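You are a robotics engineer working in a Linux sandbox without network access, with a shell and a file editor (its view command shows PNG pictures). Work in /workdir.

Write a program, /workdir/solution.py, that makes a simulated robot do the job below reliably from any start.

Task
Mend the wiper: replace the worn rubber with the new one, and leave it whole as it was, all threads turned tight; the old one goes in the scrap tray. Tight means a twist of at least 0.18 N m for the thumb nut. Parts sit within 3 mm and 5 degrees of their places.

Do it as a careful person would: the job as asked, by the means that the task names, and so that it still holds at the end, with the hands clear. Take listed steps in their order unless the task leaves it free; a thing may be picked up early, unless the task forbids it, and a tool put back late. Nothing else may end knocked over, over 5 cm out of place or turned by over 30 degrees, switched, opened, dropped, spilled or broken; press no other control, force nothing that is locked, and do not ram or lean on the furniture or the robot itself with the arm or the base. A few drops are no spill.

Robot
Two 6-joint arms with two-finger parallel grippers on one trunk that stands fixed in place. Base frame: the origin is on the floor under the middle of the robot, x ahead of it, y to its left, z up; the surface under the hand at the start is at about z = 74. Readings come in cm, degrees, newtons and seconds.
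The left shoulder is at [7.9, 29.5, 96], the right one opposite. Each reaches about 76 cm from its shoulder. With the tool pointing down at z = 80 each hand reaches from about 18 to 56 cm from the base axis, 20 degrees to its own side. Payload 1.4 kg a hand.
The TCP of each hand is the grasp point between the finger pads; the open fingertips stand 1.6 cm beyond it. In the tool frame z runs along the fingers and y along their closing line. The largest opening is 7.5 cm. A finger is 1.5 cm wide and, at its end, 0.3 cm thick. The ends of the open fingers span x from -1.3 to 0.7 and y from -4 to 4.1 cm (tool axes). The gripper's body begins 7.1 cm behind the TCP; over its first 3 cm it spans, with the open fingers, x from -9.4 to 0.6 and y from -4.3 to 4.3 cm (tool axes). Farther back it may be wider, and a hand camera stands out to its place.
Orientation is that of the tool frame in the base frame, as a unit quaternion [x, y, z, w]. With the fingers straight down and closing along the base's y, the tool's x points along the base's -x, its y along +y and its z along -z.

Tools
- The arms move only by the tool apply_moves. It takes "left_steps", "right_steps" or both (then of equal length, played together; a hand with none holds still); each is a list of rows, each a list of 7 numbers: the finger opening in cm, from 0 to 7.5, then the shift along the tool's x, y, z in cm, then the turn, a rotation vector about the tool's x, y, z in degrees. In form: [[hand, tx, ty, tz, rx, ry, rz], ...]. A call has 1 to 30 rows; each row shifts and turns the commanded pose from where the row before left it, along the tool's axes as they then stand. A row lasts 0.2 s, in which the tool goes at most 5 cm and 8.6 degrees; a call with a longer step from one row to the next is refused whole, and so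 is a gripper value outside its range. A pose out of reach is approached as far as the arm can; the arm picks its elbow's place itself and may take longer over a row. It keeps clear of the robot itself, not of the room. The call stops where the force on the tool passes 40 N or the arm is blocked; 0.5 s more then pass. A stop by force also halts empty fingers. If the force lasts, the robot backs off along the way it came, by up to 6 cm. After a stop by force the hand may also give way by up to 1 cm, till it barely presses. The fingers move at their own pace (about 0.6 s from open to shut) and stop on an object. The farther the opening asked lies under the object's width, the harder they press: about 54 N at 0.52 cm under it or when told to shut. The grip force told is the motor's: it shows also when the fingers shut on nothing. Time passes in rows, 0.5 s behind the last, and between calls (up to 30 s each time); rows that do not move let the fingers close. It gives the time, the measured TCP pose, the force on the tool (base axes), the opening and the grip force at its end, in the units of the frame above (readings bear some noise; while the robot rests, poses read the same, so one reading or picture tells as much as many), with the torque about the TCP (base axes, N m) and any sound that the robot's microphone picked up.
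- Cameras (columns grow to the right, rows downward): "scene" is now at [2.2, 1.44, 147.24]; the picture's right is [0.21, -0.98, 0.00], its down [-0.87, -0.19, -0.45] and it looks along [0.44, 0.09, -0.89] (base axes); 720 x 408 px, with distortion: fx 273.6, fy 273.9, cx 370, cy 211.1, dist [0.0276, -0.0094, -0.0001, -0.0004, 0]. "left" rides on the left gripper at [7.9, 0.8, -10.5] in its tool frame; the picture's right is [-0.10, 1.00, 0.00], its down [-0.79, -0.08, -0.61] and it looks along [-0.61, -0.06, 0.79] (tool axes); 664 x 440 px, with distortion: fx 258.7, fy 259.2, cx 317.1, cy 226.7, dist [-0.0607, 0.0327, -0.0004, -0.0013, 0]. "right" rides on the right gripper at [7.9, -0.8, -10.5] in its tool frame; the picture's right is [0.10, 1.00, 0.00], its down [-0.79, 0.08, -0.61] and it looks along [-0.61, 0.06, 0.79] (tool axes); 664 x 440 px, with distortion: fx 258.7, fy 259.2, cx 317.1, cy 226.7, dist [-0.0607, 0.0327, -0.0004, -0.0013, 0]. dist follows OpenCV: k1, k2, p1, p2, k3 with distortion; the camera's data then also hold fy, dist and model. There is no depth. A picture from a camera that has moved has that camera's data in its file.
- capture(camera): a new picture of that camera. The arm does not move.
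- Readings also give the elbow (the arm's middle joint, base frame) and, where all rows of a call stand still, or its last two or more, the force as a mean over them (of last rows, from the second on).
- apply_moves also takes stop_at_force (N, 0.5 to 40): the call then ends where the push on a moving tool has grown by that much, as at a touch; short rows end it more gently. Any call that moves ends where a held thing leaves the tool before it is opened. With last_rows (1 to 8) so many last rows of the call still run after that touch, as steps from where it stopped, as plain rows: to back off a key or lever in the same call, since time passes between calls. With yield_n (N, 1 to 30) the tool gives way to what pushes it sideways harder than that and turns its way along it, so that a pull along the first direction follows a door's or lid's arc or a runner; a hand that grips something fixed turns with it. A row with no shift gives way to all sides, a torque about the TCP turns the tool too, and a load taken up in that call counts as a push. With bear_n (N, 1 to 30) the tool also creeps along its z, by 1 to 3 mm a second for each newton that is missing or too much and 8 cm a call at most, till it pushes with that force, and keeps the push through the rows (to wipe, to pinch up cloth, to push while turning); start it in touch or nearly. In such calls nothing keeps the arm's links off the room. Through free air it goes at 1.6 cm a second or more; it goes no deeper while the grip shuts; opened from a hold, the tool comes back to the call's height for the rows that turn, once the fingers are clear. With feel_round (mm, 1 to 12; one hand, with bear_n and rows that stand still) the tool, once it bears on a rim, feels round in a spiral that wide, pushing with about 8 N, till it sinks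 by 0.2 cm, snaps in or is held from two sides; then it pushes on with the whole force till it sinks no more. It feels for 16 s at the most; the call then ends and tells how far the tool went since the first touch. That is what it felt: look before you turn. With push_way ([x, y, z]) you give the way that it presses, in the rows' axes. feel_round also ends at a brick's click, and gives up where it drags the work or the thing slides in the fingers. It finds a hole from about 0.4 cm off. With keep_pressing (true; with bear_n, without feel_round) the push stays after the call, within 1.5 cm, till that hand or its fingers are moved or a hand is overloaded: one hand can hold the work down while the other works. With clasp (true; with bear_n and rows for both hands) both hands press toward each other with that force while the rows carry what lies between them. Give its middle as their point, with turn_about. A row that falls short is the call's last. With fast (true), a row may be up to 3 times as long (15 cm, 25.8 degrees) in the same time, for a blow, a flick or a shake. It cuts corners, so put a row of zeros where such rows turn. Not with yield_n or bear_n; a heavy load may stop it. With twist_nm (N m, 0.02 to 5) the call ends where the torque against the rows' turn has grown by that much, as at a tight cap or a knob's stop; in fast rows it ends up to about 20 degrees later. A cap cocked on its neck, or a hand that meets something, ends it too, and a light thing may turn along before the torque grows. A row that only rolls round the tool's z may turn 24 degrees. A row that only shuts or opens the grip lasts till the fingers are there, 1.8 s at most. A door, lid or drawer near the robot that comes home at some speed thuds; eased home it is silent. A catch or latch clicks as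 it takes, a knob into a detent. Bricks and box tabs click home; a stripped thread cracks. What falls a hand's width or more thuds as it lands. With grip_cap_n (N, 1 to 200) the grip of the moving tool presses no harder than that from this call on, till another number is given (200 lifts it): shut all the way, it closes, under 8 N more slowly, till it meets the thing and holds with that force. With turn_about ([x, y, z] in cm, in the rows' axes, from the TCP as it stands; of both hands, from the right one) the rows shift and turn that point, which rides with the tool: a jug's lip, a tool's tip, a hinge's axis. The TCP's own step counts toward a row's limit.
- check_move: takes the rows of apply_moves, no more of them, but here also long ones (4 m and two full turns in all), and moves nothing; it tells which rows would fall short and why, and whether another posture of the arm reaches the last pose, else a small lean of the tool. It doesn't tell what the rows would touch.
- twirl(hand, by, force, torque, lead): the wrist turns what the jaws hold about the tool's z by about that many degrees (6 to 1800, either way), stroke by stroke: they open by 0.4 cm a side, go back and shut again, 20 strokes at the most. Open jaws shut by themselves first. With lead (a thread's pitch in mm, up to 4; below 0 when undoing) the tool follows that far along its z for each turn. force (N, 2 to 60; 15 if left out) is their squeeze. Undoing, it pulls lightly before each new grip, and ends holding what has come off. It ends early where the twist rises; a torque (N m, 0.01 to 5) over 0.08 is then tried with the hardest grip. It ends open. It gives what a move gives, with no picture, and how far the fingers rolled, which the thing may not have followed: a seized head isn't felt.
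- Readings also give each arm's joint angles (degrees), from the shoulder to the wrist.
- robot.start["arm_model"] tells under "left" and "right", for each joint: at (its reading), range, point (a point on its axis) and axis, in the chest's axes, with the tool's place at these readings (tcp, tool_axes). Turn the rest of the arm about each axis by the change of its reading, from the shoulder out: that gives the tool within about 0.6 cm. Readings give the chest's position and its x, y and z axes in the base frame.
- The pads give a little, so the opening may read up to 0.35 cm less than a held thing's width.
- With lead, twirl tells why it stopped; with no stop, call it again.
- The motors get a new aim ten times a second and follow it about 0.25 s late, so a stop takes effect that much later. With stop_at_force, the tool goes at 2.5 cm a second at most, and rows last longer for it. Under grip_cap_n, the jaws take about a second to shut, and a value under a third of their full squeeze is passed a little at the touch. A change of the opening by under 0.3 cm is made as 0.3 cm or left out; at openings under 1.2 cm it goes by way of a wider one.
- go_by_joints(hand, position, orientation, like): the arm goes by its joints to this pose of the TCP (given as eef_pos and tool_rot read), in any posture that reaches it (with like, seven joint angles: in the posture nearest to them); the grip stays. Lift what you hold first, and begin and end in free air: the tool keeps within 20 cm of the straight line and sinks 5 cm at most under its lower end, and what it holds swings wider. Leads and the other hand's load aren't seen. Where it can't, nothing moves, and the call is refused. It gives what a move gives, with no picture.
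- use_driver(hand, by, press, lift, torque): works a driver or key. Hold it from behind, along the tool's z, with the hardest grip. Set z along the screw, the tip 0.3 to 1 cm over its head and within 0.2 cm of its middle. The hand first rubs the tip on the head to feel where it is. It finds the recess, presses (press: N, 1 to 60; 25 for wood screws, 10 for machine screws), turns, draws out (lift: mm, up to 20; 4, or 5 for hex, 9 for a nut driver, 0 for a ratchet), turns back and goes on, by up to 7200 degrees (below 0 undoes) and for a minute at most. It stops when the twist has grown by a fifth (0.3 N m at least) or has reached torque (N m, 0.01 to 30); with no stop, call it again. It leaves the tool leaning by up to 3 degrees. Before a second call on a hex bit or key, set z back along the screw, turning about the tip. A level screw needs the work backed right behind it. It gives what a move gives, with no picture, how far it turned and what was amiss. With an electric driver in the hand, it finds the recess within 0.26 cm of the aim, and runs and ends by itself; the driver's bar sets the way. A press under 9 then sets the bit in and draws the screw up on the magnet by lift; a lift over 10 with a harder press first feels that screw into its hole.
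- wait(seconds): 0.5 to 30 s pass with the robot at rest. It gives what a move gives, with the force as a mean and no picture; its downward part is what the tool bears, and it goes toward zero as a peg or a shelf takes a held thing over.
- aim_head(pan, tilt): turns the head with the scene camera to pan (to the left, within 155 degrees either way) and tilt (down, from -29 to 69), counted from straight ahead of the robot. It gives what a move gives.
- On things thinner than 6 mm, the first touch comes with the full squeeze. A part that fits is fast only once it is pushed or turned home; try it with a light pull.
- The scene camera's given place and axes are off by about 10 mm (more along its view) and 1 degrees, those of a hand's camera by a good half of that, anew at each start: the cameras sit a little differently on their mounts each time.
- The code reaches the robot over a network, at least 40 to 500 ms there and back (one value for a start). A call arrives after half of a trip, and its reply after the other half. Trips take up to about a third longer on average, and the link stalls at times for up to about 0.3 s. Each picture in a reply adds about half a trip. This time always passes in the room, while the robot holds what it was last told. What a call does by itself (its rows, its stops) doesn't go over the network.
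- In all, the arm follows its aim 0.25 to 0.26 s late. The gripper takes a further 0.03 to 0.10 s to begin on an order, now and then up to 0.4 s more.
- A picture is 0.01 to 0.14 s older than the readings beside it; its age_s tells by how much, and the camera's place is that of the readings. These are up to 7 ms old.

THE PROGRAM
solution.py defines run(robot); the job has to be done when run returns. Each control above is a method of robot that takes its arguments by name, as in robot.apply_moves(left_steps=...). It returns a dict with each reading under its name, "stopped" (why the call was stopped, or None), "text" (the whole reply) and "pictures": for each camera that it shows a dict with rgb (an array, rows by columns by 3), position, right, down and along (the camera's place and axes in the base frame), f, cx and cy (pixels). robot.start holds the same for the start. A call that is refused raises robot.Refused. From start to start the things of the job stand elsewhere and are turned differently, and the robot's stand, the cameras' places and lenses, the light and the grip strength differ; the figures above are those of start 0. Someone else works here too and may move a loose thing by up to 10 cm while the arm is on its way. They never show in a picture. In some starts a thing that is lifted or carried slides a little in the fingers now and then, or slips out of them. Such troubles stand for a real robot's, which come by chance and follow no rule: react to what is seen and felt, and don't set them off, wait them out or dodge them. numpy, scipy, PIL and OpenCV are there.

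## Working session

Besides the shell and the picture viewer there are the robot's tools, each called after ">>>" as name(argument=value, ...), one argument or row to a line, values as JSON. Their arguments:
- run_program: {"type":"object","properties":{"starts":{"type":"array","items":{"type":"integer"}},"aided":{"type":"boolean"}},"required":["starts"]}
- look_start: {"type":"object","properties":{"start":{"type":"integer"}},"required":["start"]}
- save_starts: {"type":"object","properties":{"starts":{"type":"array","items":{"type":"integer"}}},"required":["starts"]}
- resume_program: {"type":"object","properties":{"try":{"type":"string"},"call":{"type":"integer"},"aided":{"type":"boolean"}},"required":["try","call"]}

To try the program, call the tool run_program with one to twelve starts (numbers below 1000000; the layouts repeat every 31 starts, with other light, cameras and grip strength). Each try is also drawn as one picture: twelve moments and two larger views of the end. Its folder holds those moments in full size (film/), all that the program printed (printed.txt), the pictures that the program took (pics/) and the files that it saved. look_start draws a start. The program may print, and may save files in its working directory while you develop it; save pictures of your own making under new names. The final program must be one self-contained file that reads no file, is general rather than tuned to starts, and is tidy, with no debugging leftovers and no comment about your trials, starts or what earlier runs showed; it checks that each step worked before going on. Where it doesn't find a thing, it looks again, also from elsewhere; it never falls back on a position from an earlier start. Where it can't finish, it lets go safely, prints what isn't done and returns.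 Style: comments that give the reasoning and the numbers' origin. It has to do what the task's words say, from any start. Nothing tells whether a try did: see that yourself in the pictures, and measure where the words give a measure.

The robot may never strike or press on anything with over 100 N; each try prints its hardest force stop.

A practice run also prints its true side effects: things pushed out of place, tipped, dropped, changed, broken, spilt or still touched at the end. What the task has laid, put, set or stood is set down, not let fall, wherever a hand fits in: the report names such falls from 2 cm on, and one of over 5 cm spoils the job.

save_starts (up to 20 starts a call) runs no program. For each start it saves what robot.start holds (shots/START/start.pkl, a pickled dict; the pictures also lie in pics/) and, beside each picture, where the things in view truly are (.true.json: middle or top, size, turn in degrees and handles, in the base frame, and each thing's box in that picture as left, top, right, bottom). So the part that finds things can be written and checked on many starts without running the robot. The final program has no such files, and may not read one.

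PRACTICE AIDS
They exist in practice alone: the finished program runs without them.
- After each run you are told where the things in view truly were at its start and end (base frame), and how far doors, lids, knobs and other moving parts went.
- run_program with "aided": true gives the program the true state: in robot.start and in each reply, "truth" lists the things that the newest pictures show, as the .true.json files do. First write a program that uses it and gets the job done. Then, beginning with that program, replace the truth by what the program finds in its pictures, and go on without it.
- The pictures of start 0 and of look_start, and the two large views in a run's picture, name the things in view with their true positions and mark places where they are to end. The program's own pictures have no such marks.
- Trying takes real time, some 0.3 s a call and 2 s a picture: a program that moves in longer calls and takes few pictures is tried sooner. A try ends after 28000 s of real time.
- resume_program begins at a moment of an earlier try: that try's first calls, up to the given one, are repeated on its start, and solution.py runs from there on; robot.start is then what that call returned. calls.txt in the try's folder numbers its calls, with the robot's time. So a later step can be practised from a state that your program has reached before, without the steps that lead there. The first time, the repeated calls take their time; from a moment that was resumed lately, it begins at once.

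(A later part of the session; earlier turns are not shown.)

```bash
cd /workdir && sed -n 1,520p solution.py
```

```text
"""Mend the wiper: swap its worn rubber for the new one and screw it together again.

Units are cm, degrees, N and N m. Poses are 4 x 4 matrices, in the base frame unless named
otherwise. The wiper's own frame lies on the table midway between its two studs: x runs along
the wiper, y points to its grip and z up. The rubbers and the clamp bar carry that same frame
with them, so a part is in its place when its pose equals the wiper's.
"""
import contextlib
import itertools

import cv2
import numpy as np
from scipy.optimize import least_squares
from scipy.spatial.transform import Rotation

TABLE = 74.0        # height of the table top, from the robot's description


class Stuck(Exception):
    """A step has gone wrong; the text says how."""


def first(choices, lack):
    """The first of the choices; `lack` says what is wrong if there is none."""
    for choice in choices:
        return choice
    raise Stuck(lack)


# ---------------------------------------------------------------------------------------------
# Poses
# ---------------------------------------------------------------------------------------------

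def rotation(vector):
    """Rotation matrix of a rotation vector in degrees."""
    return cv2.Rodrigues(np.radians(np.asarray(vector, float)))[0]


def rotation_vector(R):
    return np.degrees(Rotation.from_matrix(R).as_rotvec())


def frame(R=np.eye(3), p=(0, 0, 0)):
    T = np.eye(4)
    T[:3, :3], T[:3, 3] = R, p
    return T


def shift(x=0, y=0, z=0):
    return frame(p=(x, y, z))


def turn(x=0, y=0, z=0):
    return frame(rotation((x, y, z)))


def inverse(T):
    return frame(T[:3, :3].T, -T[:3, :3].T @ T[:3, 3])


def apply(T, points):
    return np.asarray(points, float) @ T[:3, :3].T + T[:3, 3]


def from_vector(x):
    """Pose of six numbers: a shift and a rotation vector."""
    return frame(rotation(x[3:]), x[:3])


def to_vector(T):
    return np.r_[T[:3, 3], rotation_vector(T[:3, :3])]


def gap(A, B):
    """Shift and turn, in base axes, that lead from pose A to pose B."""
    return np.r_[B[:3, 3] - A[:3, 3], rotation_vector(B[:3, :3] @ A[:3, :3].T)]


def moved(A, g):
    """Pose A after the shift and turn g, in base axes."""
    return frame(rotation(g[3:]) @ A[:3, :3], A[:3, 3] + g[:3])


def raised(T, dz):
    return shift(z=dz) @ T


def wrap(angle):
    return (angle + 180) % 360 - 180


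def yaw_of(T):
    """Heading of a pose, read from its y axis; for a tool that is the closing line."""
    return np.degrees(np.arctan2(-T[0, 1], T[1, 1]))


def lying(p, yaw):
    return frame(rotation((0, 0, yaw)), p)


def levelled(T):
    return lying(T[:3, 3], yaw_of(T))


def down(p, yaw, pitch=0, lean=0):
    """Tool pose with the fingers down. At yaw 0 the camera is on the robot's side of them.

    Pitch tips the tool about its closing line (below 0 the fingers point away from the camera,
    which gains reach); lean tips it sideways.
    """
    return lying(p, yaw) @ turn(y=180) @ turn(x=lean) @ turn(y=pitch)


# ---------------------------------------------------------------------------------------------
# Pictures, and fitting the edges of a known shape to them
# ---------------------------------------------------------------------------------------------

class View:
    """A picture with its camera's lens and pose."""

    def __init__(self, picture, camera=None):
        self.image = picture["rgb"].astype(np.float32)
        axes = np.array([picture["right"], picture["down"], picture["along"]]).T
        told = frame(Rotation.from_matrix(axes).as_matrix(), picture["position"])
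        self.camera = told if camera is None else camera
        self.focal = np.array([picture["f"], picture.get("fy", picture["f"])])
        self.centre = np.array([picture["cx"], picture["cy"]])
        self.distortion = np.array(picture.get("dist", np.zeros(5)), float)
        self.usable = np.zeros(self.image.shape[:2], bool)
        self.usable[4:-4, 4:-4] = True

    def pixels(self, pose, points):
        """Pixels of points given in the frame `pose`; those far out of sight land outside."""
        return self.through_lens(apply(inverse(self.camera) @ pose, points))

    def through_lens(self, points):
        x, y = np.moveaxis(points[..., :2] / np.maximum(points[..., 2:], 0.01), -1, 0)
        k1, k2, p1, p2, k3 = self.distortion
        r = np.minimum(x * x + y * y, 3.0)      # the lens's polynomial ends with the picture
        return np.stack([x * k + 2 * p1 * x * y + p2 * (r + 2 * x * x),
                         y * k + p1 * (r + 2 * y * y) + 2 * p2 * x * y], -1) * self.focal + self.centre

    def shows(self, uv):
        height, width = self.usable.shape
        return self.usable[np.clip(uv[..., 1], 0, height - 1).astype(int),
                           np.clip(uv[..., 0], 0, width - 1).astype(int)]

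    def hide(self, pose, box):
        """Leave out the pixels that a box at this pose covers."""
        points = list(itertools.product(np.linspace(*box[:, 0], 12), *box.T[1:]))
        outline = cv2.convexHull(self.pixels(pose, points).round().astype(np.int32))
        mask = cv2.fillConvexPoly(np.zeros(self.usable.shape, np.uint8), outline, 1)
        self.usable &= cv2.dilate(mask, np.ones((9, 9), np.uint8)) == 0

    def sample(self, uv, image=None):
        uv = np.clip(uv, -10, 5000).astype(np.float32)
        return cv2.remap(self.image if image is None else image, uv[..., 0], uv[..., 1],
                         cv2.INTER_CUBIC, borderMode=cv2.BORDER_REPLICATE)

    def crossings(self, uv, normal, reach, colour):
        """Along each normal, where the image falls most steeply in the given colour.

        A colour of zeros takes any change. Returns the offsets in pixels, and which were found.
        """
        s = np.arange(-reach - 1, reach + 1.01, 0.5)
        across, along = s[None, :, None] * normal[:, None], normal[:, None, ::-1] * [-1, 1]
        profile = sum(self.sample(uv[:, None] + across + k * along) for k in (-1, 0, 1)) / 3
        change, s = (profile[:, :-3] - profile[:, 3:]) / 1.5, (s[:-3] + s[3:]) / 2
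        colour = np.broadcast_to(colour, (len(uv), 3))
        slope = np.where(colour.any(1)[:, None], np.einsum("ijk,ik->ij", change, colour),
                         np.linalg.norm(change, axis=2) / np.sqrt(3))
        inner = slope[:, 1:-1]
        peak = (inner >= slope[:, :-2]) & (inner > slope[:, 2:]) & (inner > 0)
        merit = np.sqrt(np.where(peak, inner, 0)) * np.exp(-0.5 * (s[1:-1] / reach) ** 2)
        k, i = merit.argmax(1) + 1, np.arange(len(uv))
        before, at, after = slope[i, k - 1], slope[i, k], slope[i, k + 1]
        offset = s[k] + 0.25 * (before - after) / np.minimum(before - 2 * at + after, -1e-6)
        return offset, peak.any(1) & (at > 3)       # 3 levels a pixel stand clear of the grain


# An edge is a row of 13 numbers: a point, the edge's direction, the direction that leads off the
# thing, the colour in which the thing stands out from what lies beside it, and the number of the
# loose part that it belongs to (0 for none).
PLAY = (0.08, 0.08, 0.6)     # how far a loose part lies off in x, y and yaw: its holes' clearance


def segment(a, b, outward, colour, spacing=1.0):
    a, b = np.array(a, float), np.array(b, float)
    n = max(2, int(np.linalg.norm(b - a) / spacing))
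    points = a + ((np.arange(n) + 0.5) / n)[:, None] * (b - a)
    return np.c_[points, np.tile(np.r_[b - a, outward, colour, 0], (n, 1))]


def circle(centre, radius, colour, n):
    angle = np.arange(n) * 2 * np.pi / n
    c, s, zero = np.cos(angle), np.sin(angle), np.zeros(n)
    return np.c_[centre + radius * np.c_[c, s, zero], -s, c, zero, c, s, zero,
                 np.tile(colour, (n, 1)), zero]


def loose(edges, part):
    return np.c_[edges[:, :12], np.full(len(edges), part)]


def with_play(edges, play):
    """The edges with the two loose parts shifted and turned by these six numbers."""
    x, y, yaw = np.r_[0, 0, 0, play].reshape(3, 3)[edges[:, 12].astype(int)].T
    edges = edges.copy()
    edges[:, :2] += np.c_[x, y] + np.radians(yaw)[:, None] * edges[:, 1::-1] * [-1, 1]
    return edges


def top_edges(box, colour):
    (x0, y0, _), (x1, y1, z) = box
    return np.vstack([segment((x0, y0, z), (x1, y0, z), (0, -1, 0), colour),
                      segment((x0, y1, z), (x1, y1, z), (0, 1, 0), colour),
                      segment((x0, y0, z), (x0, y1, z), (-1, 0, 0), colour, 0.3),
                      segment((x1, y0, z), (x1, y1, z), (1, 0, 0), colour, 0.3)])


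def silhouette(box, eye, colour):
    """The edges of a box that part a face turned to the eye from one turned away."""
    edges = []
    for i, sj, sk in itertools.product(range(3), (0, 1), (0, 1)):
        j, k = (i + 1) % 3, (i + 2) % 3
        a, outward = box[0].copy(), np.zeros(3)
        a[j], a[k], outward[j], outward[k] = box[sj, j], box[sk, k], 2 * sj - 1, 2 * sk - 1
        b = a.copy()
        b[i] = box[1, i]
        facing = (eye - a) * outward > 0
        if facing[j] != facing[k]:
            edges.append(segment(a, b, outward, colour, 1.0 if i == 0 else 0.3))
    return np.vstack(edges)


def unhidden(edges, eye, boxes):
    """The edges that none of the boxes hides from the eye."""
    for box in boxes:
        ray = eye - edges[:, :3]
        t = (box[:, None] - edges[:, :3]) / np.where(np.abs(ray) < 1e-9, 1e-9, ray)
        enter, leave = t.min(0).max(1), t.max(0).min(1)
        edges = edges[~((leave > enter + 1e-4) & (leave > 0.01) & (enter < 1))]
    return edges


def projected(view, pose, edges):
    """Pixels of the edge points, and there the unit normals that lead off the thing."""
    uv = view.pixels(pose, edges[:, :3])
    along = view.pixels(pose, edges[:, :3] + 1e-3 * edges[:, 3:6]) - uv
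    off = view.pixels(pose, edges[:, :3] + 1e-2 * edges[:, 6:9]) - uv
    normal = along[:, ::-1] * [1, -1] / (np.linalg.norm(along, axis=1)[:, None] + 1e-12)
    return uv, normal * np.where((normal * off).sum(1) < 0, -1, 1)[:, None]


class Fit:
    """The pose at which a shape's edges fall on the edges in a view.

    `shape(eye)` gives the edges to be seen from an eye in the shape's frame, `spread` how far
    the pose may lie from the guess (shift and turn, in its own axes). `share` is the part of the
    edge points that found their edge.
    """

    def __init__(self, view, shape, guess, spread, reaches=(8, 6, 4, 3, 2, 2, 1.5), begin=(0, 0, 0)):
        def pixels(x):
            return view.pixels(guess @ from_vector(x[:6]), with_play(edges, x[6:])[:, :3])

        x, prior = np.r_[begin, np.zeros(9)], np.diag(1 / np.r_[spread, PLAY, PLAY] ** 2)
        self.pose, self.share, self.merit = guess, 0.0, 0.0
        for reach in reaches:
            pose = guess @ from_vector(x[:6])
            edges = shape((inverse(pose) @ view.camera)[:3, 3])
            edges = edges[view.shows(pixels(x))]
            if len(edges) < 8:
                return
            uv, normal = projected(view, pose, with_play(edges, x[6:]))
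            J = np.array([((pixels(x + d) - uv) * normal).sum(1) / 1e-3 for d in 1e-3 * np.eye(12)]).T
            offset, found = view.crossings(uv, normal, reach, edges[:, 9:12])
            step, scale = np.zeros(12), max(0.4, reach / 4)
            for _ in range(4):      # neighbouring points err together, so each counts as 1.4 px off
                weight = found / (1 + ((offset - J @ step) / scale) ** 2) / max(1.4, scale) ** 2
                certainty = J.T @ (J * weight[:, None]) + prior
                step = np.linalg.solve(certainty, J.T @ (weight * offset) - prior @ x)
            x += step
        good = found & (np.abs(offset - J @ step) < 0.8)
        self.pose, self.covariance = guess @ from_vector(x[:6]), np.linalg.inv(certainty)[:6, :6]
        self.share, self.merit = good.mean(), good.mean() * good.sum()


def best_fit(view, shape, guess, spread):
    """Long edges draw a fit in sideways but not lengthwise, so begin it anew at steps that way.
    If it still is poor, it may have caught only one end: begin it anew tilted about either end."""
    def best():
        return max(fits, key=lambda fit: fit.merit)

    fits = [Fit(view, shape, guess, spread)]
    if 0.25 < best().share < 0.88:
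        change = inverse(guess) @ best().pose
        aligned = guess @ lying(change[:3, 3] * [1, 1, 0], yaw_of(change))
        fits += [Fit(view, shape, aligned @ shift(x), spread) for x in np.arange(-3, 3.1, 0.5)]
    if 0.25 < best().share < 0.75:
        fits += [Fit(view, shape, best().pose @ shift(x) @ turn(y=k * spread[4]) @ shift(-x), spread)
                 for x, k in itertools.product((-8, 8), (-2, -1, 1, 2))]
    return best()


def scan(view, shape, guess, span, swing):
    """Of level poses round the guess, the one at which the shape's edges meet most contrast."""
    edges = shape((inverse(guess) @ view.camera)[:3, 3])
    light = cv2.GaussianBlur(np.log(view.image.mean(2) + 10), (0, 0), 1.0)
    steps, best = np.arange(-span, span + 0.01, 0.05 + span / 50), (-1, guess)
    shifts = np.array(list(itertools.product(steps, steps, [0])))
    for yaw in np.arange(-swing, swing + 0.01, 0.5 + swing / 20):
        pose = guess @ turn(z=yaw)
        normal, uv = projected(view, pose, edges)[1], view.pixels(pose, edges[:, :3] + shifts[:, None])
        contrast = np.abs(view.sample(uv + normal, light) - view.sample(uv - normal, light))
        score = (np.sqrt(np.minimum(contrast, 0.15)) * view.shows(uv)).sum(1)
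        if score.max() > best[0]:
            best = (score.max(), pose @ shift(*shifts[score.argmax()]))
    return best[1]


# A finger's outline as the hand's camera sees it, measured in its pictures: tool axes, with y
# counted from the finger's pad.
FINGER = np.array([[-3.985, 0.172, -2.331], [-1.758, 0.02, 0.128], [-0.465, 0.013, 1.537],
                   [0.544, 0.022, 1.565], [0.637, 0.265, 1.556], [0.623, 0.763, -1.161],
                   [0.62, 2.295, -4.808]])


def hand_outline(view, mount, width):
    """The pixels that the gripper itself covers, with a margin."""
    mask, to_camera = np.zeros(view.usable.shape, np.uint8), inverse(mount)
    finger = np.vstack([[-8, 0, -4], FINGER, [0.6, 3, -6.5]]) + [0, width / 2, 0]
    finger = np.vstack([finger, [0.6, 0, -6.5], [-8, 0, -6.5]])
    for side in (1, -1):
        uv = view.through_lens(apply(to_camera, finger * [1, side, 1]))
        cv2.fillPoly(mask, [uv.round().astype(np.int32)], 1)
    mask[int(view.through_lens(apply(to_camera, [0.6, 0, -5.8]))[1]):] = 1
    return cv2.dilate(mask, np.ones((7, 7), np.uint8)) > 0


def fit_mount(picture, mount, width):
    """The camera's true pose on the hand, from where it sees the fingers; and the fit's share."""
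    view, edges = View(picture, mount), []
    for side in (1, -1):
        outline = (FINGER + [0, width / 2, 0]) * [1, side, 1]
        for a, b, n in zip(outline[:-1], outline[1:], (10, 6, 4, 2, 8, 10)):
            points = a + np.linspace(0.15, 0.85, n)[:, None] * (b - a)
            outward = side * np.cross(b - a, a - mount[:3, 3])
            edges.append(np.c_[points, np.tile(np.r_[b - a, outward, DARKER, 0], (n, 1))])
    edges = np.vstack(edges)
    edges[:, :3] = apply(inverse(mount), edges[:, :3])
    edges[:, 3:6], edges[:, 6:9] = edges[:, 3:6] @ mount[:3, :3], edges[:, 6:9] @ mount[:3, :3]

    # The camera may sit 5 mm off, which is many pixels: first try shifts all round.
    light = cv2.GaussianBlur(np.log(view.image.max(2) + 10), (0, 0), 1.5)
    side_way = np.arange(-2, 2.01, 0.12)
    shifts = np.array(list(itertools.product(side_way, side_way, np.arange(-2.4, 2.41, 0.3))))
    normal, uv = projected(view, mount, edges)[1], view.through_lens(edges[:, :3] + shifts[:, None])
    step = view.sample(uv + 2.5 * normal, light) - view.sample(uv - 2.5 * normal, light)
    begin = shifts[np.clip(step, -0.3, 0.5).mean(1).argmax()]
    fit = Fit(view, lambda eye: edges, mount, (1, 1, 2, 1.4, 1.4, 1.4), (5, 3, 3, 2, 2, 1.5), begin)
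    return mount @ inverse(fit.pose) @ mount, fit.share


# ---------------------------------------------------------------------------------------------
# The things of the job
# ---------------------------------------------------------------------------------------------

# Sizes in the wiper's frame, measured in the pictures; a box is its two opposite corners.
RUBBER = np.array([[-11, -3.2, 0.6], [11, 1.3, 1.5]])
BAR = np.array([[-11, -1.09, 1.5], [11, 1.09, 2.5]])
PLATE = np.array([[-11, -1.6, 0], [11, 3.55, 0.6]])
GRIP = np.array([[-11, 3.35, 0], [11, 7.6, 2.1]])       # its shoulders are round from 1.4 up
WHOLE = np.array([[-11, -3.2, 0], [11, 7.6, 4.0]])
TRAY = np.array([[-13, -5, 0], [13, 5, 2.2]])
BOARD = np.array([[-12.5, -7, 0], [12.5, 7, 0.6]])
NUT = np.array([[-1.25, -1.25, 0], [1.25, 1.25, 1.5]])  # in its own frame
NUT_HEAD, NUT_NECK = (0.53, 1.5), 0.63                  # heights of its head; radius under that
NUT_MIDDLE = np.array([0, 0, np.mean(NUT_HEAD)])
STUDS = (-6, 6)
STUD_TOP, STUD_RADIUS = 3.6, 0.29
RIDGE = 0.85        # top of the handle's ridge, which runs along the rubber's back
TRAY_FLOOR = 0.4

# Weights of red, green and blue in which each thing stands out from what lies beside it.
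ORANGE, GREEN, YELLOW = np.array([1, 0, -1]), np.array([-1, 1, 0]), np.array([0.3, 0.7, -1])
NAVY, DARKER, ANY = np.array([-1, 0, 0.6]), -np.ones(3) / 3, np.zeros(3)


def drum_edges(eye, radius, heights, colour):
    """The outline of a cylinder on the z axis."""
    near, far = (circle((0, 0, z), radius, colour, int(20 * radius) // 2 * 2)
                 for z in sorted(heights, key=lambda z: abs(z - eye[2])))
    facing = ((eye - near[:, :3]) * near[:, 6:9]).sum(1) > 0
    edges = [near[~facing], far[facing]]
    if np.linalg.norm(eye[:2]) > abs(eye[2] - near[0, 2]):
        side = np.r_[-eye[1], eye[0], 0] / np.linalg.norm(eye[:2])
        edges += [segment(*(radius * s + [0, 0, z] for z in heights), s, colour, 0.3) for s in (side, -side)]
    return np.vstack(edges)


def nut_edges(eye, colour, foot=np.zeros(3)):
    """The outline of a nut's head, of as much of its neck as shows, and of its bore."""
    eye = eye - foot
    neck = drum_edges(eye, NUT_NECK, (0, NUT_HEAD[0]), ANY)
    ray = eye - neck[:, :3]
    on_head = neck[:, :2] + ray[:, :2] * (NUT_HEAD[0] - neck[:, 2:3]) / ray[:, 2:]
    stands_out = np.linalg.norm(on_head, axis=1) > NUT[1, 0] + 0.15
    neck[stands_out, 9:12] = colour
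    edges = [drum_edges(eye, NUT[1, 0], NUT_HEAD, colour), neck[stands_out | (eye[2] < NUT_HEAD[0])]]
    if abs(eye[2] - NUT_MIDDLE[2]) > 0.35 * np.linalg.norm(eye[:2]):
        edges.append(circle((0, 0, NUT[int(eye[2] > 0), 2]), 0.3, DARKER, 12))
    return np.vstack(edges) + np.r_[foot, np.zeros(10)]


def stud_edges(eye, u, foot):
    """The outline of a stud from the height `foot` up. Bare steel may be light or dark."""
    toward = eye[:2] - [u, 0]
    side = np.r_[-toward[1], toward[0], 0] / (np.linalg.norm(toward) + 1e-9)
    rim = circle((u, 0, STUD_TOP - 0.05), STUD_RADIUS, ANY, 14)
    return np.vstack([rim[rim[:, 6:8] @ toward < 0]] + [
        segment([u, 0, foot] + STUD_RADIUS * s, [u, 0, STUD_TOP] + STUD_RADIUS * s, s, ANY, 0.25)
        for s in (side, -side)])


def hole_edges(box, radius, colour):
    return np.vstack([circle((u, 0, box[1, 2]), radius, colour, 16) for u in STUDS])


class Thing:
    """Something on the table: its box, its colour, and where it was last seen."""
    lopsided = False        # whether it differs from itself turned half round
    tumbled = False         # whether it lies on another side than its foot
    eye_height = 21         # from there a hand's camera takes in the whole of it

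    def __init__(self, name, box, colour):
        self.name, self.box, self.colour, self.pose = name, box, colour, None
        self.fallen = False     # it may lie aslant, or on top of something

    @property
    def corners(self):
        return list(itertools.product(*self.box.T))

    @property
    def width(self):
        return np.ptp(self.box[:, 1])

    @property
    def middle(self):
        return apply(self.pose, self.box.mean(0))

    @property
    def patches(self):
        return [(self.colour, self.box)]

    @property
    def face(self):
        """Height of the coloured face over the table."""
        return self.box[1, 2] - self.box[0, 2]

    def gripped(self, width):
        """Its shape in jaws that read this width."""
        return self.shape

    def on_table(self, p, yaw):
        return lying((p[0], p[1], TABLE - self.box[0, 2]), yaw)

    def laid(self, pose):
        return self.on_table(pose[:2, 3], yaw_of(pose))

    def yaws(self, around, span, step):
        """The headings that a search has to try."""
        return around + np.arange(-span, span + 1, step)

    def likenesses(self, pose, any_way):
        """The poses that look like this one in a map of colours."""
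        return [pose] + [self.reversed(pose)] * self.lopsided

    def seen_at(self, pose, eye):
        """Note a sighting; it may show that a fallen thing lies flat on the table after all."""
        self.pose = pose
        if self.fallen and np.abs(gap(pose, self.laid(pose)) / [1, 1, 0.45, 5, 5, 1]).max() < 1:
            self.fallen, self.pose = False, self.laid(pose)

    def fitting_grasp(self, arm):
        """Square across the middle with the fingertips level with the underside, and turned so
        that the arm can hold it over the wiper at the work place."""
        return down((0, self.box.mean(0)[1], self.box[0, 2] + FINGERTIP), 0 if arm.side > 0 else 180)

    def reversed(self, pose):
        """The pose that fills the same box the other way round."""
        middle = self.box.mean(0)[1]
        return pose @ shift(y=middle) @ turn(z=180) @ shift(y=-middle)


class Rubber(Thing):
    lopsided = True

    def __init__(self, name, colour, contrast):
        super().__init__(name, RUBBER, colour)
        self.contrast = contrast

    def shape(self, eye):
        return np.vstack([self.outline(eye), hole_edges(RUBBER, 0.35, -self.contrast)])

    def gripped(self, width):
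        """Rubber gives in the jaws: it narrows to their reading and the 0.07 cm that the pads give."""
        def shape(eye):
            edges, middle = self.shape(eye), RUBBER.mean(0)[1]
            edges[:, 1] = middle + (edges[:, 1] - middle) * (width + 0.07) / np.ptp(RUBBER[:, 1])
            return edges
        return shape

    def outline(self, eye):
        """The new rubber's sides are as green as its top; the worn one's are nearly black."""
        if self.colour == "green":
            return silhouette(RUBBER, eye, self.contrast)
        return top_edges(RUBBER, self.contrast)
```

```bash
cd /workdir && sed -n 520,1060p solution.py
```

```text
class Bar(Thing):
    def __init__(self):
        super().__init__("clamp bar", BAR, "navy")

    def shape(self, eye):
        # Against the light its top turns pale, so its edges may go either way.
        return np.vstack([silhouette(BAR, eye, ANY), hole_edges(BAR, 0.385, ANY)])

    def yaws(self, around, span, step):
        """It looks the same turned half round, but is to go back the way round that it was."""
        return super().yaws(yaw_of(self.pose), min(span, 90), step)


class Nut(Thing):
    """Its frame stays level even when it tumbles; `axis` then tells where its top points."""

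    def __init__(self):
        super().__init__("thumb nut", NUT, "brass")
        self.axis = np.array([0, 0, 1])

    @property
    def tumbled(self):
        return self.axis[2] < 0.94      # its tilt is seen to 10 degrees; leaning on its head it has 42

    def shape(self, eye):
        return nut_edges(eye, YELLOW)

    def gripped(self, width):
        """Brass mirrors: between the dark fingers it may be lighter or darker than what is behind."""
        return lambda eye: nut_edges(eye, ANY)

    def yaws(self, around, span, step):
        return [around]

    def likenesses(self, pose, any_way):
        x, y, z = self.axis
        ways = [np.degrees([np.arctan2(y, x), np.arctan2(np.hypot(x, y), z)]) * self.tumbled]
        if any_way:
            ways = [(0, 0), (0, 180), *itertools.product(range(0, 360, 45), (45, 90, 135))]
        return [pose @ lying(NUT_MIDDLE, yaw) @ turn(y=tilt) @ shift(*-NUT_MIDDLE) for yaw, tilt in ways]

    def seen_at(self, pose, eye):
        """Its size tells how far off it is only to a centimetre. Unless it is well over the
        table, it is about where the line of sight meets the height at which it would lie there;
        the flatter that line, the less this tells."""
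        middle, level = apply(pose, NUT_MIDDLE), levelled(self.pose)
        self.axis = pose[:3, 2] @ level[:3, :3]
        self.fallen = self.fallen or self.tumbled
        height, ray = self.lying_height(level), (middle - eye) / np.linalg.norm(middle - eye)
        if self.fallen and middle[2] < height + 0.7:
            middle += ray * (height - middle[2]) * ray[2] / max(ray[2] ** 2, 0.5)
            self.fallen = self.tumbled
        self.pose = frame(level[:3, :3], middle - NUT_MIDDLE)

    def lying_height(self, pose):
        """The height of its head's middle when it is on the table, turned like this pose."""
        up = pose[2, :3] @ self.axis
        rims = [(NUT_NECK, 0), (NUT[1, 0], NUT_HEAD[0]), (NUT[1, 0], NUT_HEAD[1])]
        return TABLE + max(np.sqrt(abs(1 - up ** 2)) * r + up * (NUT_MIDDLE[2] - z) for r, z in rims)

    def righting_pitch(self, held):
        """The tool's pitch at which it is upright, if it is held so."""
        x, _, z = held[:3, :3] @ self.axis
        return np.degrees(np.arctan2(x, -z))

    def fitting_grasp(self, arm):
        return down((0, 0, FINGERTIP), 0)


class Tray(Thing):
    eye_height = 28

    def __init__(self):
        super().__init__("scrap tray", TRAY, "red")

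    def shape(self, eye):
        return silhouette(TRAY, eye, np.array([1, -1, 0]))


class Wiper(Thing):
    """The handle with whatever is on it; `nuts` tells how far over the bar each nut sits."""

    def __init__(self, rubber):
        super().__init__("wiper", WHOLE, None)
        self.rubber, self.bar, self.nuts = rubber, True, {u: 0.0 for u in STUDS}

    @property
    def patches(self):
        if not self.bar:
            return self.rubber.patches if self.rubber else []
        lip = np.array([RUBBER[0], [RUBBER[1, 0], BAR[0, 1], RUBBER[1, 2]]])
        return [(self.rubber.colour, lip), ("navy or brass", BAR)]

    @property
    def face(self):
        return 2.0 if self.bar else RUBBER[1, 2]

    def add(self, strip):
        self.bar, self.rubber = (True, self.rubber) if isinstance(strip, Bar) else (False, strip)

    def remove(self, strip):
        self.bar, self.rubber = False, self.rubber if isinstance(strip, Bar) else None

    def has_in_gap(self, thing):
        x, y, _ = apply(inverse(self.pose), thing.middle)
        return abs(x) < BAR[1, 0] and BAR[1, 1] < y < GRIP[0, 1]

    def yaws(self, around, span, step):
        """Without the bar its colours look the same turned half round."""
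        return super().yaws(around, span if self.bar else min(span, 60), step)

    def shape(self, eye):
        feet = [np.array([u, 0, BAR[1, 2] + lift]) for u, lift in self.nuts.items()]
        if self.rubber is None:
            edges = np.vstack([top_edges(PLATE, ANY)] + [stud_edges(eye, u, PLATE[1, 2]) for u in STUDS])
            return unhidden(edges[edges[:, 1] < PLATE[1, 1] - 0.2], eye, [GRIP])
        slack = self.rubber.colour == "green" or len(self.nuts) < 2     # once opened, the strips have play
        edges = loose(self.rubber.outline(eye), slack)
        if self.bar:
            # Behind the bar, 2 mm of rubber lie in its shade: unless hidden, they make the outline.
            bar = silhouette(BAR, eye, NAVY - GREEN * (self.rubber.colour == "green"))
            back = silhouette(RUBBER, eye, DARKER)
            back = unhidden(back[back[:, 1] > RUBBER[1, 1] - 0.01], eye, [BAR])
            if len(back) > 10:
                bar = bar[bar[:, 1] < BAR[1, 1] - 0.01]
            lip = edges[edges[:, 1] < BAR[0, 1] - 0.2]
            edges = np.vstack([lip, loose(back, slack), loose(bar, 2 * slack)])
        edges = unhidden(edges, eye, [GRIP] + [BAR] * self.bar + [NUT + foot for foot in feet])
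        top = BAR[1, 2] if self.bar else RUBBER[1, 2]
        return np.vstack([edges] + [nut_edges(eye, ANY, foot) for foot in feet]
                         + [stud_edges(eye, u, top) for u in STUDS if u not in self.nuts])


def clearance(box, poses, others):
    """For a box at each of the poses, its distance to the nearest of the other things."""
    (x0, y0, _), (x1, y1, _) = box
    points = [(x, y, 0) for x in np.linspace(x0, x1, 2 + int((x1 - x0) / 2))
              for y in np.linspace(y0, y1, 2 + int((y1 - y0) / 2))]
    points, least = np.array([apply(pose, points) for pose in poses]), np.full(len(poses), np.inf)
    for other in others:
        local = apply(inverse(levelled(other.pose)), points)[..., :2]
        beyond = np.maximum(other.box[0, :2] - local, local - other.box[1, :2])
        distance = np.linalg.norm(np.maximum(beyond, 0), axis=-1) + np.minimum(beyond.max(-1), 0)
        least = np.minimum(least, distance.min(1))
    return least


# --- searching the table from above ---

CELL = 0.25
PLAN_X = np.arange(14, 76, CELL)        # ends before the leaflet, whose drawings have the same colours
PLAN_Y = np.arange(-56, 56, CELL)


def ramp(value, low, high):
    return np.clip((value - low) / (high - low), 0, 1)


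class Plan:
    """A view redrawn from straight above at one height, as maps of how much each cell has of
    each thing's colour. Colours count relative to the table's, which cancels light and tint."""

    def __init__(self, view, height):
        x, y = np.meshgrid(PLAN_X, PLAN_Y, indexing="ij")
        uv = view.pixels(np.eye(4), np.stack([x, y, np.full_like(x, TABLE + height)], -1))
        self.seen = view.shows(uv)
        level = np.log(np.maximum(view.sample(uv, cv2.GaussianBlur(view.image, (0, 0), 0.7)), 0) + 6)
        maps = np.stack([level[..., 0] - level[..., 1], level[..., 2] - level[..., 1], level[..., 1]], -1)
        plain = self.seen & (np.abs(maps[..., :2]).max(-1) < 0.25)
        if plain.sum() > 100:
            plain &= maps[..., 2] > np.percentile(maps[plain, 2], 70) - 0.5
            maps -= np.median(maps[plain], axis=0)
        red, blue, light = np.moveaxis(maps, -1, 0)     # logarithms: red and blue over green, green
        self.light = light
        self.colours = {
            "green": ramp(-red, 0.2, 0.45),
            "red": ramp(red, 0.45, 0.7) * ramp(blue + 0.5 * red, 0.0, 0.2),
            "orange": ramp(red, 0.2, 0.34) * ramp(-blue - 0.4 * red, 0.0, 0.12),
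            "brass": ramp(-blue - 1.3 * np.abs(red), 0.15, 0.4),
            "navy": ramp(-light, 0.2, 0.5) * ramp(blue - red, 0.06, 0.18) * ramp(red, -0.3, -0.2),
        }
        self.colours["navy or brass"] = np.maximum(self.colours["navy"], self.colours["brass"])
        wood = ramp(red, 0.05, 0.11) * ramp(-blue, 0.1, 0.18) * ramp(-red, -0.32, -0.24)
        self.colours["wood or green"] = np.maximum(wood, self.colours["green"])

    def near_edge(self):
        """The x at which the table ends towards the robot: there the whole row turns dark."""
        rows = np.median(self.light[:, np.abs(PLAN_Y) < 30], axis=1)
        steps = np.flatnonzero((rows[4:] - rows[:-4] > 0.2) & (PLAN_X[4:] < 30))
        return PLAN_X[steps.max() + 2] if len(steps) else PLAN_X[0]

    def search(self, patches, yaws, near=None, avoid=()):
        """Best place for a pattern of (colour, box) patches: its score (1 at best), x and y, yaw.

        A patch gains where it covers its colour, and loses where it covers another or where its
        colour goes on beyond it. What is out of sight counts neither way. With `near`, only
        places count that a thing may have been moved to from there.
        """
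        half = int((max(np.abs(box[:, :2]).max() for _, box in patches) * 1.15 + 1.5) / CELL)
        grid = np.stack(np.meshgrid(*[np.arange(-half, half + 1) * CELL] * 2, indexing="ij"), -1)
        allowed = np.ones(self.seen.shape, bool) if near is None else \
            np.hypot(PLAN_X[:, None] - near[0], PLAN_Y - near[1]) < 15
        for place in avoid:
            allowed &= np.hypot(PLAN_X[:, None] - place[0], PLAN_Y - place[1]) > 4.5
        best = (-1.0, (0, 0), 0)
        for yaw in yaws:
            local, score, area = grid @ rotation((0, 0, yaw))[:2, :2], 0, 0
            for colour, box in patches:
                beyond = np.maximum(box[0, :2] - local, local - box[1, :2]).max(-1)
                inside, around = ramp(-beyond, -CELL / 2, CELL / 2), (beyond > 0.3) & (beyond < 1.3)
                has = (self.colours[colour] * self.seen).astype(np.float32)
                score = score + self.correlate(has, 1.4 * inside - 0.5 * around) \
                    - self.correlate(self.seen, 0.4 * inside)
                area += inside.sum()
            i, j = np.unravel_index(np.where(allowed, score, -np.inf).argmax(), score.shape)
            if score[i, j] / area > best[0]:
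                best = (score[i, j] / area, (PLAN_X[i], PLAN_Y[j]), yaw)
        return best

    @staticmethod
    def correlate(image, kernel):
        return cv2.filter2D(image.astype(np.float32), -1, kernel.astype(np.float32),
                            borderType=cv2.BORDER_CONSTANT)


# ---------------------------------------------------------------------------------------------
# Arms
# ---------------------------------------------------------------------------------------------

JOINTS = [0, 1, 3, 4, 5, 6]      # the third reading belongs to a joint that this arm lacks
ELBOW, ROLL = 2, 5

# The joints as measured on this robot, in degrees of command ahead of the reading.
SAG = np.array([0, -0.17, -0.2, 0, 0, -0.08])               # middle of the friction band
SLIDING = np.array([0.36, 1.3, 0.75, 0.8, 0.6, 0.58])       # lead that keeps a joint going
BREAKAWAY = np.array([0.52, 1.45, 1.05, 0.95, 0.88, 0.8])   # lead that starts it
PULSE_GAIN = np.array([0.55, 1.1, 1.0, 0.8, 0.7, 0.7])      # travel per degree of lead beyond that
LEAST_STEP = np.array([0.06, 0.15, 0.25, 0.1, 0.08, 0.08])  # scatter of the smallest step
STIFFNESS = np.array([1.4, 1.4, 1.4, 0.175, 0.175, 0.175])  # N m per degree
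JOINT_SETS = [np.array(s, bool) for s in itertools.product((0, 1), repeat=6) if any(s)]

# The outermost points of a hand in tool axes: the corners of its body, the heel of its fingers
# and its camera. They stay over the table, and ahead of the robot's body, which ends at x = 16
# (as check_move tells) and would block the view.
HAND = np.array([*itertools.product((-9.4, 0.6), (-6.3, 6.3), [-7.1]), (-8, 0, -4), (9.6, 0, -9.2)])
BODY_FRONT = 17

FINGERTIP = 1.6     # the fingertips stand this far beyond the TCP
HOVER = 0.5         # a landing starts this high, clear of the heights' errors
WIDE_OPEN = 7.5
FULL_GRIP = 200     # the grip cap that lifts the cap


class Arm:
    """One arm, steered in joint space.

    Its joints are soft, stick by a degree or so, and read some degrees off their true angles.
    So the arm keeps a model of itself with these offsets, plans joint angles with it, leads each
    joint by its friction, and turns the result into rows. `pose` is the tool's true pose as far
    as the model knows it.
    """

    def __init__(self, robot, name):
        self.robot, self.name = robot, name
        self.side = 1 if name == "left" else -1
        model, chest = robot.start["arm_model"][name], np.array(robot.start["chest position"])
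        self.zero = np.array(model["at"])[JOINTS]
        self.limits = np.array(model["range"])[JOINTS]
        self.points = np.array(model["point"])[JOINTS] + chest
        self.axes = np.array(model["axis"])[JOINTS]
        self.axes /= np.linalg.norm(self.axes, axis=1)[:, None]
        self.home = frame(Rotation.from_matrix(np.array(model["tool_axes"]).T).as_matrix(),
                          np.array(model["tcp"]) + chest)
        self.base = self.points[0, :2]
        self.hand_length = np.linalg.norm(self.home[:3, 3] - self.points[3])
        self.offsets, self.rise = np.zeros(6), 0.0      # true angles and height over the read ones
        self.read(robot.start)
        self.aim_q, self.aim_pose = self.q, self.chain(self.q)[0]    # what the motors were told
        self.anchored = self.parked = False
        self.load = self.held = None        # the thing carried, and its pose in the tool's frame
        self.opening = WIDE_OPEN
        self.mount = inverse(self.aim_pose) @ View(robot.start["pictures"][name]).camera

    # --- kinematics ---

    def chain(self, q):
        """Tool pose at these joint angles, and its Jacobian (cm and degrees per degree)."""
        T, axes, points = np.eye(4), [], []
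        for axis, point, angle in zip(self.axes, self.points, q - self.zero):
            axes.append(T[:3, :3] @ axis)
            points.append(apply(T, point))
            R = rotation(axis * angle)
            T = T @ frame(R, point - R @ point)
        T = T @ self.home
        linear = np.radians(np.cross(axes, T[:3, 3] - np.array(points)))
        return T, np.vstack([linear.T, np.array(axes).T])

    def fk(self, q):
        return raised(self.chain(q + self.offsets)[0], self.rise)

    def jacobian(self, q):
        return self.chain(q + self.offsets)[1]

    def ik(self, T, q):
        q = np.array(q, float)
        for _ in range(25):
            A, J = self.chain(q + self.offsets)
            error = gap(raised(A, self.rise), T)
            if np.abs(error).max() < 1e-3:
                break
            step = np.linalg.solve(J.T @ J + 1e-5 * np.eye(6), J.T @ error)
            q += step * min(1, 20 / np.abs(step).max())
        return q

    def bearing(self, p):
        return np.degrees(np.arctan2(p[1] - self.base[1], p[0] - self.base[0]))

    def facing(self, pose):
        """A level pose at the same place, with its x pointing away from the shoulder."""
        return lying(pose[:3, 3], self.bearing(pose[:2, 3]))

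    def posture(self, T, roll=None):
        """Elbow-up joint angles for a pose with the fingers roughly down."""
        bearing = self.bearing(T[:2, 3])
        if roll is None:
            roll = self.side * wrap(yaw_of(T) - bearing)
        return self.ik(T, [-self.side * bearing, 30, 100, 50, 90, roll])

    def reaches(self, T, elbow=48):
        """Whether the arm gets to this pose with its elbow bent this much, with room to spare in
        its joints, and clear of the table and of the robot's body."""
        q = self.posture(T)
        clear = apply(self.chain(q)[0], HAND)[:, 0].min() > BODY_FRONT and \
            apply(T, HAND)[:, 2].min() > TABLE + 0.2
        inside = (q > self.limits[:, 0] + 5).all() and (q < self.limits[:, 1] - 5).all()
        return clear and inside and elbow < q[ELBOW] < 145 and np.abs(gap(self.fk(q), T)).max() < 0.05

    def yaw_at_roll(self, p, roll, pitch=0):
        """The tool's yaw at point p when the last joint stands at `roll`."""
        yaw = self.bearing(p) + self.side * roll
        for _ in range(5):
            yaw += 0.9 * self.side * (roll - self.posture(down(p, yaw, pitch), roll)[ROLL])
        return yaw

    def way(self, q, T, step, swing):
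        """Poses from the joint angles q to T that turn the way round which the last joint allows.

        It is the wrist that goes straight, for that keeps the whole way within reach.
        """
        A, change = self.fk(q), self.posture(T) - q
        yaw = self.side * (change[ROLL] - change[0])
        g = gap(A, frame(rotation((0, 0, -yaw)) @ T[:3, :3], T[:3, 3]))
        n = max(1, int(np.ceil(max(np.linalg.norm(g[:3]) / step,
                                   (abs(yaw) + np.linalg.norm(g[3:])) / swing))))
        poses = []
        for t in np.arange(1, n + 1) / n:
            pose = moved(moved(A, g * t), np.r_[0, 0, 0, 0, 0, yaw * t])
            pose[:2, 3] += self.hand_length * (pose[:2, 2] - (1 - t) * A[:2, 2] - t * T[:2, 2])
            poses.append(pose)
        return poses

    # --- readings and rows ---

    def read(self, reply):
        """Take in a reply. The TCP reads finer than the joints do, so it refines their angles."""
        q = np.array(reply[self.name + "_joint angles"])[JOINTS]
        told = frame(Rotation.from_quat(reply[self.name + "_tool_rot"]).as_matrix(),
                     reply[self.name + "_eef_pos"])
        T, J = self.chain(q)
        weight = np.array([100, 100, 100, 15, 15, 15])      # inverse rounding of the readings
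        self.q = q + np.linalg.lstsq(np.vstack([J * weight[:, None], 25 * np.eye(6)]),
                                     np.r_[gap(T, told) * weight, np.zeros(6)], rcond=None)[0]
        self.width = reply[self.name + "_gripper_width"]
        self.twist = reply[self.name + "_moment"][2]
        return reply

    @property
    def pose(self):
        return self.fk(self.q)

    @property
    def holds_load(self):
        """The pads and a rubber give 0.35 cm between them; jaws much narrower than that are empty."""
        return self.load is not None and self.width > self.load.width - 0.9

    def play(self, aims, **options):
        """Send joint aims as rows, one aim a row. Returns whether all of them ran."""
        aims = np.array(aims)
        if (aims < self.limits[:, 0]).any() or (aims > self.limits[:, 1]).any():
            raise Stuck(f"the {self.name} arm cannot reach that far")
        for k in range(0, len(aims), 30):
            rows = []
            for q in aims[k:k + 30]:
                # Rows count to 0.01 and add up, so the aim is tracked as rounded.
                step = to_vector(inverse(self.aim_pose) @ self.chain(q)[0]).round(2)
                rows.append([float(self.opening), *step.tolist()])
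                self.aim_q, self.aim_pose = q, self.aim_pose @ from_vector(step)
            reply = self.read(self.robot.apply_moves(**{self.name + "_steps": rows}, **options))
            if reply["stopped"] or "out of reach" in reply["text"]:
                self.aim_q, self.aim_pose = self.q, self.chain(self.q)[0]
                self.anchored = False
                if self.load:
                    raise Stuck(f"the {self.name} hand is stopped or has lost the {self.load.name}")
                return False
        return True

    def anchor(self):
        """After a stop of either arm the motors' aim is only roughly known; a pose in the base
        frame fixes it."""
        q = self.ik(raised(self.pose, 0.5), self.q)
        T = self.chain(q)[0]
        position = T[:3, 3].round(2)
        quaternion = Rotation.from_matrix(T[:3, :3]).as_quat().round(3)
        try:
            self.read(self.robot.go_by_joints(hand=self.name, position=position.tolist(),
                                              orientation=quaternion.tolist()))
        except self.robot.Refused:
            return
        self.aim_q, self.aim_pose = q, frame(Rotation.from_quat(quaternion).as_matrix(), position)
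        self.anchored = True

    # --- moves ---

    def ease(self, aims):
        """Play the aims, slowly where the arm is nearly straight: with the elbow under 45 degrees
        the forearm falls behind its reading, by centimetres, if it turns over 10 degrees a second."""
        eased = [self.aim_q]
        for q in aims:
            last = eased[-1]
            most = np.interp(min(q[ELBOW], last[ELBOW]), (38, 55), (2, 14))      # degrees a row
            n = max(1, int(np.ceil(abs(q[ELBOW] - last[ELBOW]) / most)))
            eased += [last + (q - last) * t for t in np.arange(1, n + 1) / n]
        return self.play(eased[1:], fast=True)

    def move(self, *poses, step=3.0):
        """Through free air by straight lines; good to about a centimetre."""
        aims = [self.aim_q]
        for T in poses:
            for A in self.way(aims[-1], T, step, 4 * step):
                aims.append(self.ik(A, aims[-1]))
        return self.ease(aims[1:])

    def follow(self, poses, press=0.0, rest=True):
        """Along a path with each joint led by its friction; good to 1 or 2 mm.

        `press` is a downward force. It is made of joint torques, because a lower aim would
        also bend the soft wrist sideways.
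        """
        q, goal, lead, aims = self.q, self.q, np.zeros(6), []
        for T in poses:
            q = self.ik(T, q)
            going = np.abs(q - goal) > 0.6 * LEAST_STEP
            lead = np.where(going, np.sign(q - goal), lead)
            goal = np.where(going, q, goal)
            torque = -press * np.degrees(self.jacobian(q)[2]) / 100
            aims.append(goal + SAG + lead * SLIDING + torque / STIFFNESS)
        if rest:
            aims += [aims[-1], q + SAG]
        return self.ease(aims)

    def glide(self, T, step=0.4, **options):
        return self.follow(self.way(self.q, T, step, 7.5 * step), **options)

    def sink(self, depth):
        """Straight down by this much, or till the push grows by more than friction accounts for."""
        poses = self.way(self.q, raised(self.pose, -depth), 0.4, 3)
        self.play([self.ik(T, self.q) for T in poses], stop_at_force=15)

    def relax(self):
        """Aim where the arm is: it stops pushing, and its links no longer bend."""
        self.play([self.q + SAG], fast=True)

    def open(self, width):
        self.opening = width
        self.play([self.aim_q])

    def grip(self, force=FULL_GRIP):
        self.opening = 0.0
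        self.play([self.aim_q], grip_cap_n=force)

    def trim(self, miss, tries=10):
        """Pulse single joints until every entry of miss(q) lies within 1.

        A sticking joint cannot creep, but a short lead beyond its breakaway makes it jump by a
        known amount. Each jump scatters, so as few joints as will do are used.
        """
        breakaway, joints = np.array([BREAKAWAY, BREAKAWAY]), np.arange(6)
        for _ in range(tries):
            q, error = self.q, miss(self.q)
            if np.abs(error).max() < 1:
                return True
            J = np.array([(error - miss(q + d)) / 0.02 for d in 0.02 * np.eye(6)]).T
            leverage, plans = (J ** 2).sum(0), []
            for used in JOINT_SETS:
                A, step = J[:, used], np.zeros(6)
                step[used] = np.linalg.solve(A.T @ A + np.diag(0.02 * leverage[used] + 0.05),
                                             A.T @ error)
                scatter = (leverage * (LEAST_STEP ** 2 + (0.15 * step) ** 2))[used].sum()
                plans.append((((error - J @ step) ** 2).sum() + scatter, step))
            step = min(plans, key=lambda plan: plan[0])[1]
            sign, size, upward = np.sign(step), np.abs(step), (step > 0).astype(int)
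            lead = breakaway[upward, joints] + size + np.minimum(size, 1.5) * (0.9 / PULSE_GAIN - 1)
            self.play([q + SAG + sign * lead] * 2 + [q + SAG + step], fast=True)
            # Friction differs from place to place: learn from how far each joint went.
            went = (self.q - q) * sign
            better = np.clip(0.5 * (0.9 * size - went) / PULSE_GAIN, -0.25, 0.25)
            breakaway[upward, joints] += np.abs(sign) * np.where(went < 0.3 * size,
                                                                 0.15 * BREAKAWAY, better)
        return np.abs(miss(self.q)).max() < 1

    def settle(self, T, within):
        """Bring the tool to T; `within` holds the tolerances of shift and turn in base axes."""
        return self.trim(lambda q: gap(self.fk(q), T) / within)

    def nod(self, dz):
        """Lower or lift the tool by the shoulder alone. The other joints stay stuck as they
        are, which makes this the arm's one move that repeats to a few tenths of a millimetre."""
        q, step = self.q, np.zeros(6)
        step[1] = dz / self.jacobian(q)[2, 1]
        lead, n = np.sign(step) * SLIDING, int(np.ceil(abs(dz) / 0.2))
        aims = [q + SAG + lead + step * t for t in np.arange(1, n + 1) / n]
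        self.play(aims + [aims[-1], q + SAG + step], fast=True)

    def poise(self, held, goal, hover, within):
        """Hover where a nod takes the frame `held` (in the tool's frame) to the pose `goal`."""
        def height(q):
            return (self.fk(q) @ held)[2, 3]

        def miss(q):
            landed, tick = q.copy(), np.array([0, 0.1, 0, 0, 0, 0])
            for _ in range(2):
                z = height(landed)
                landed += tick * (goal[2, 3] - z) / (height(landed + tick) - z)
            error = gap(self.fk(landed) @ held, goal)
            error[2] = goal[2, 3] + hover - height(q)
            return error / within
        return self.trim(miss)

    def land(self, held, goal, within, press=4.0):
```

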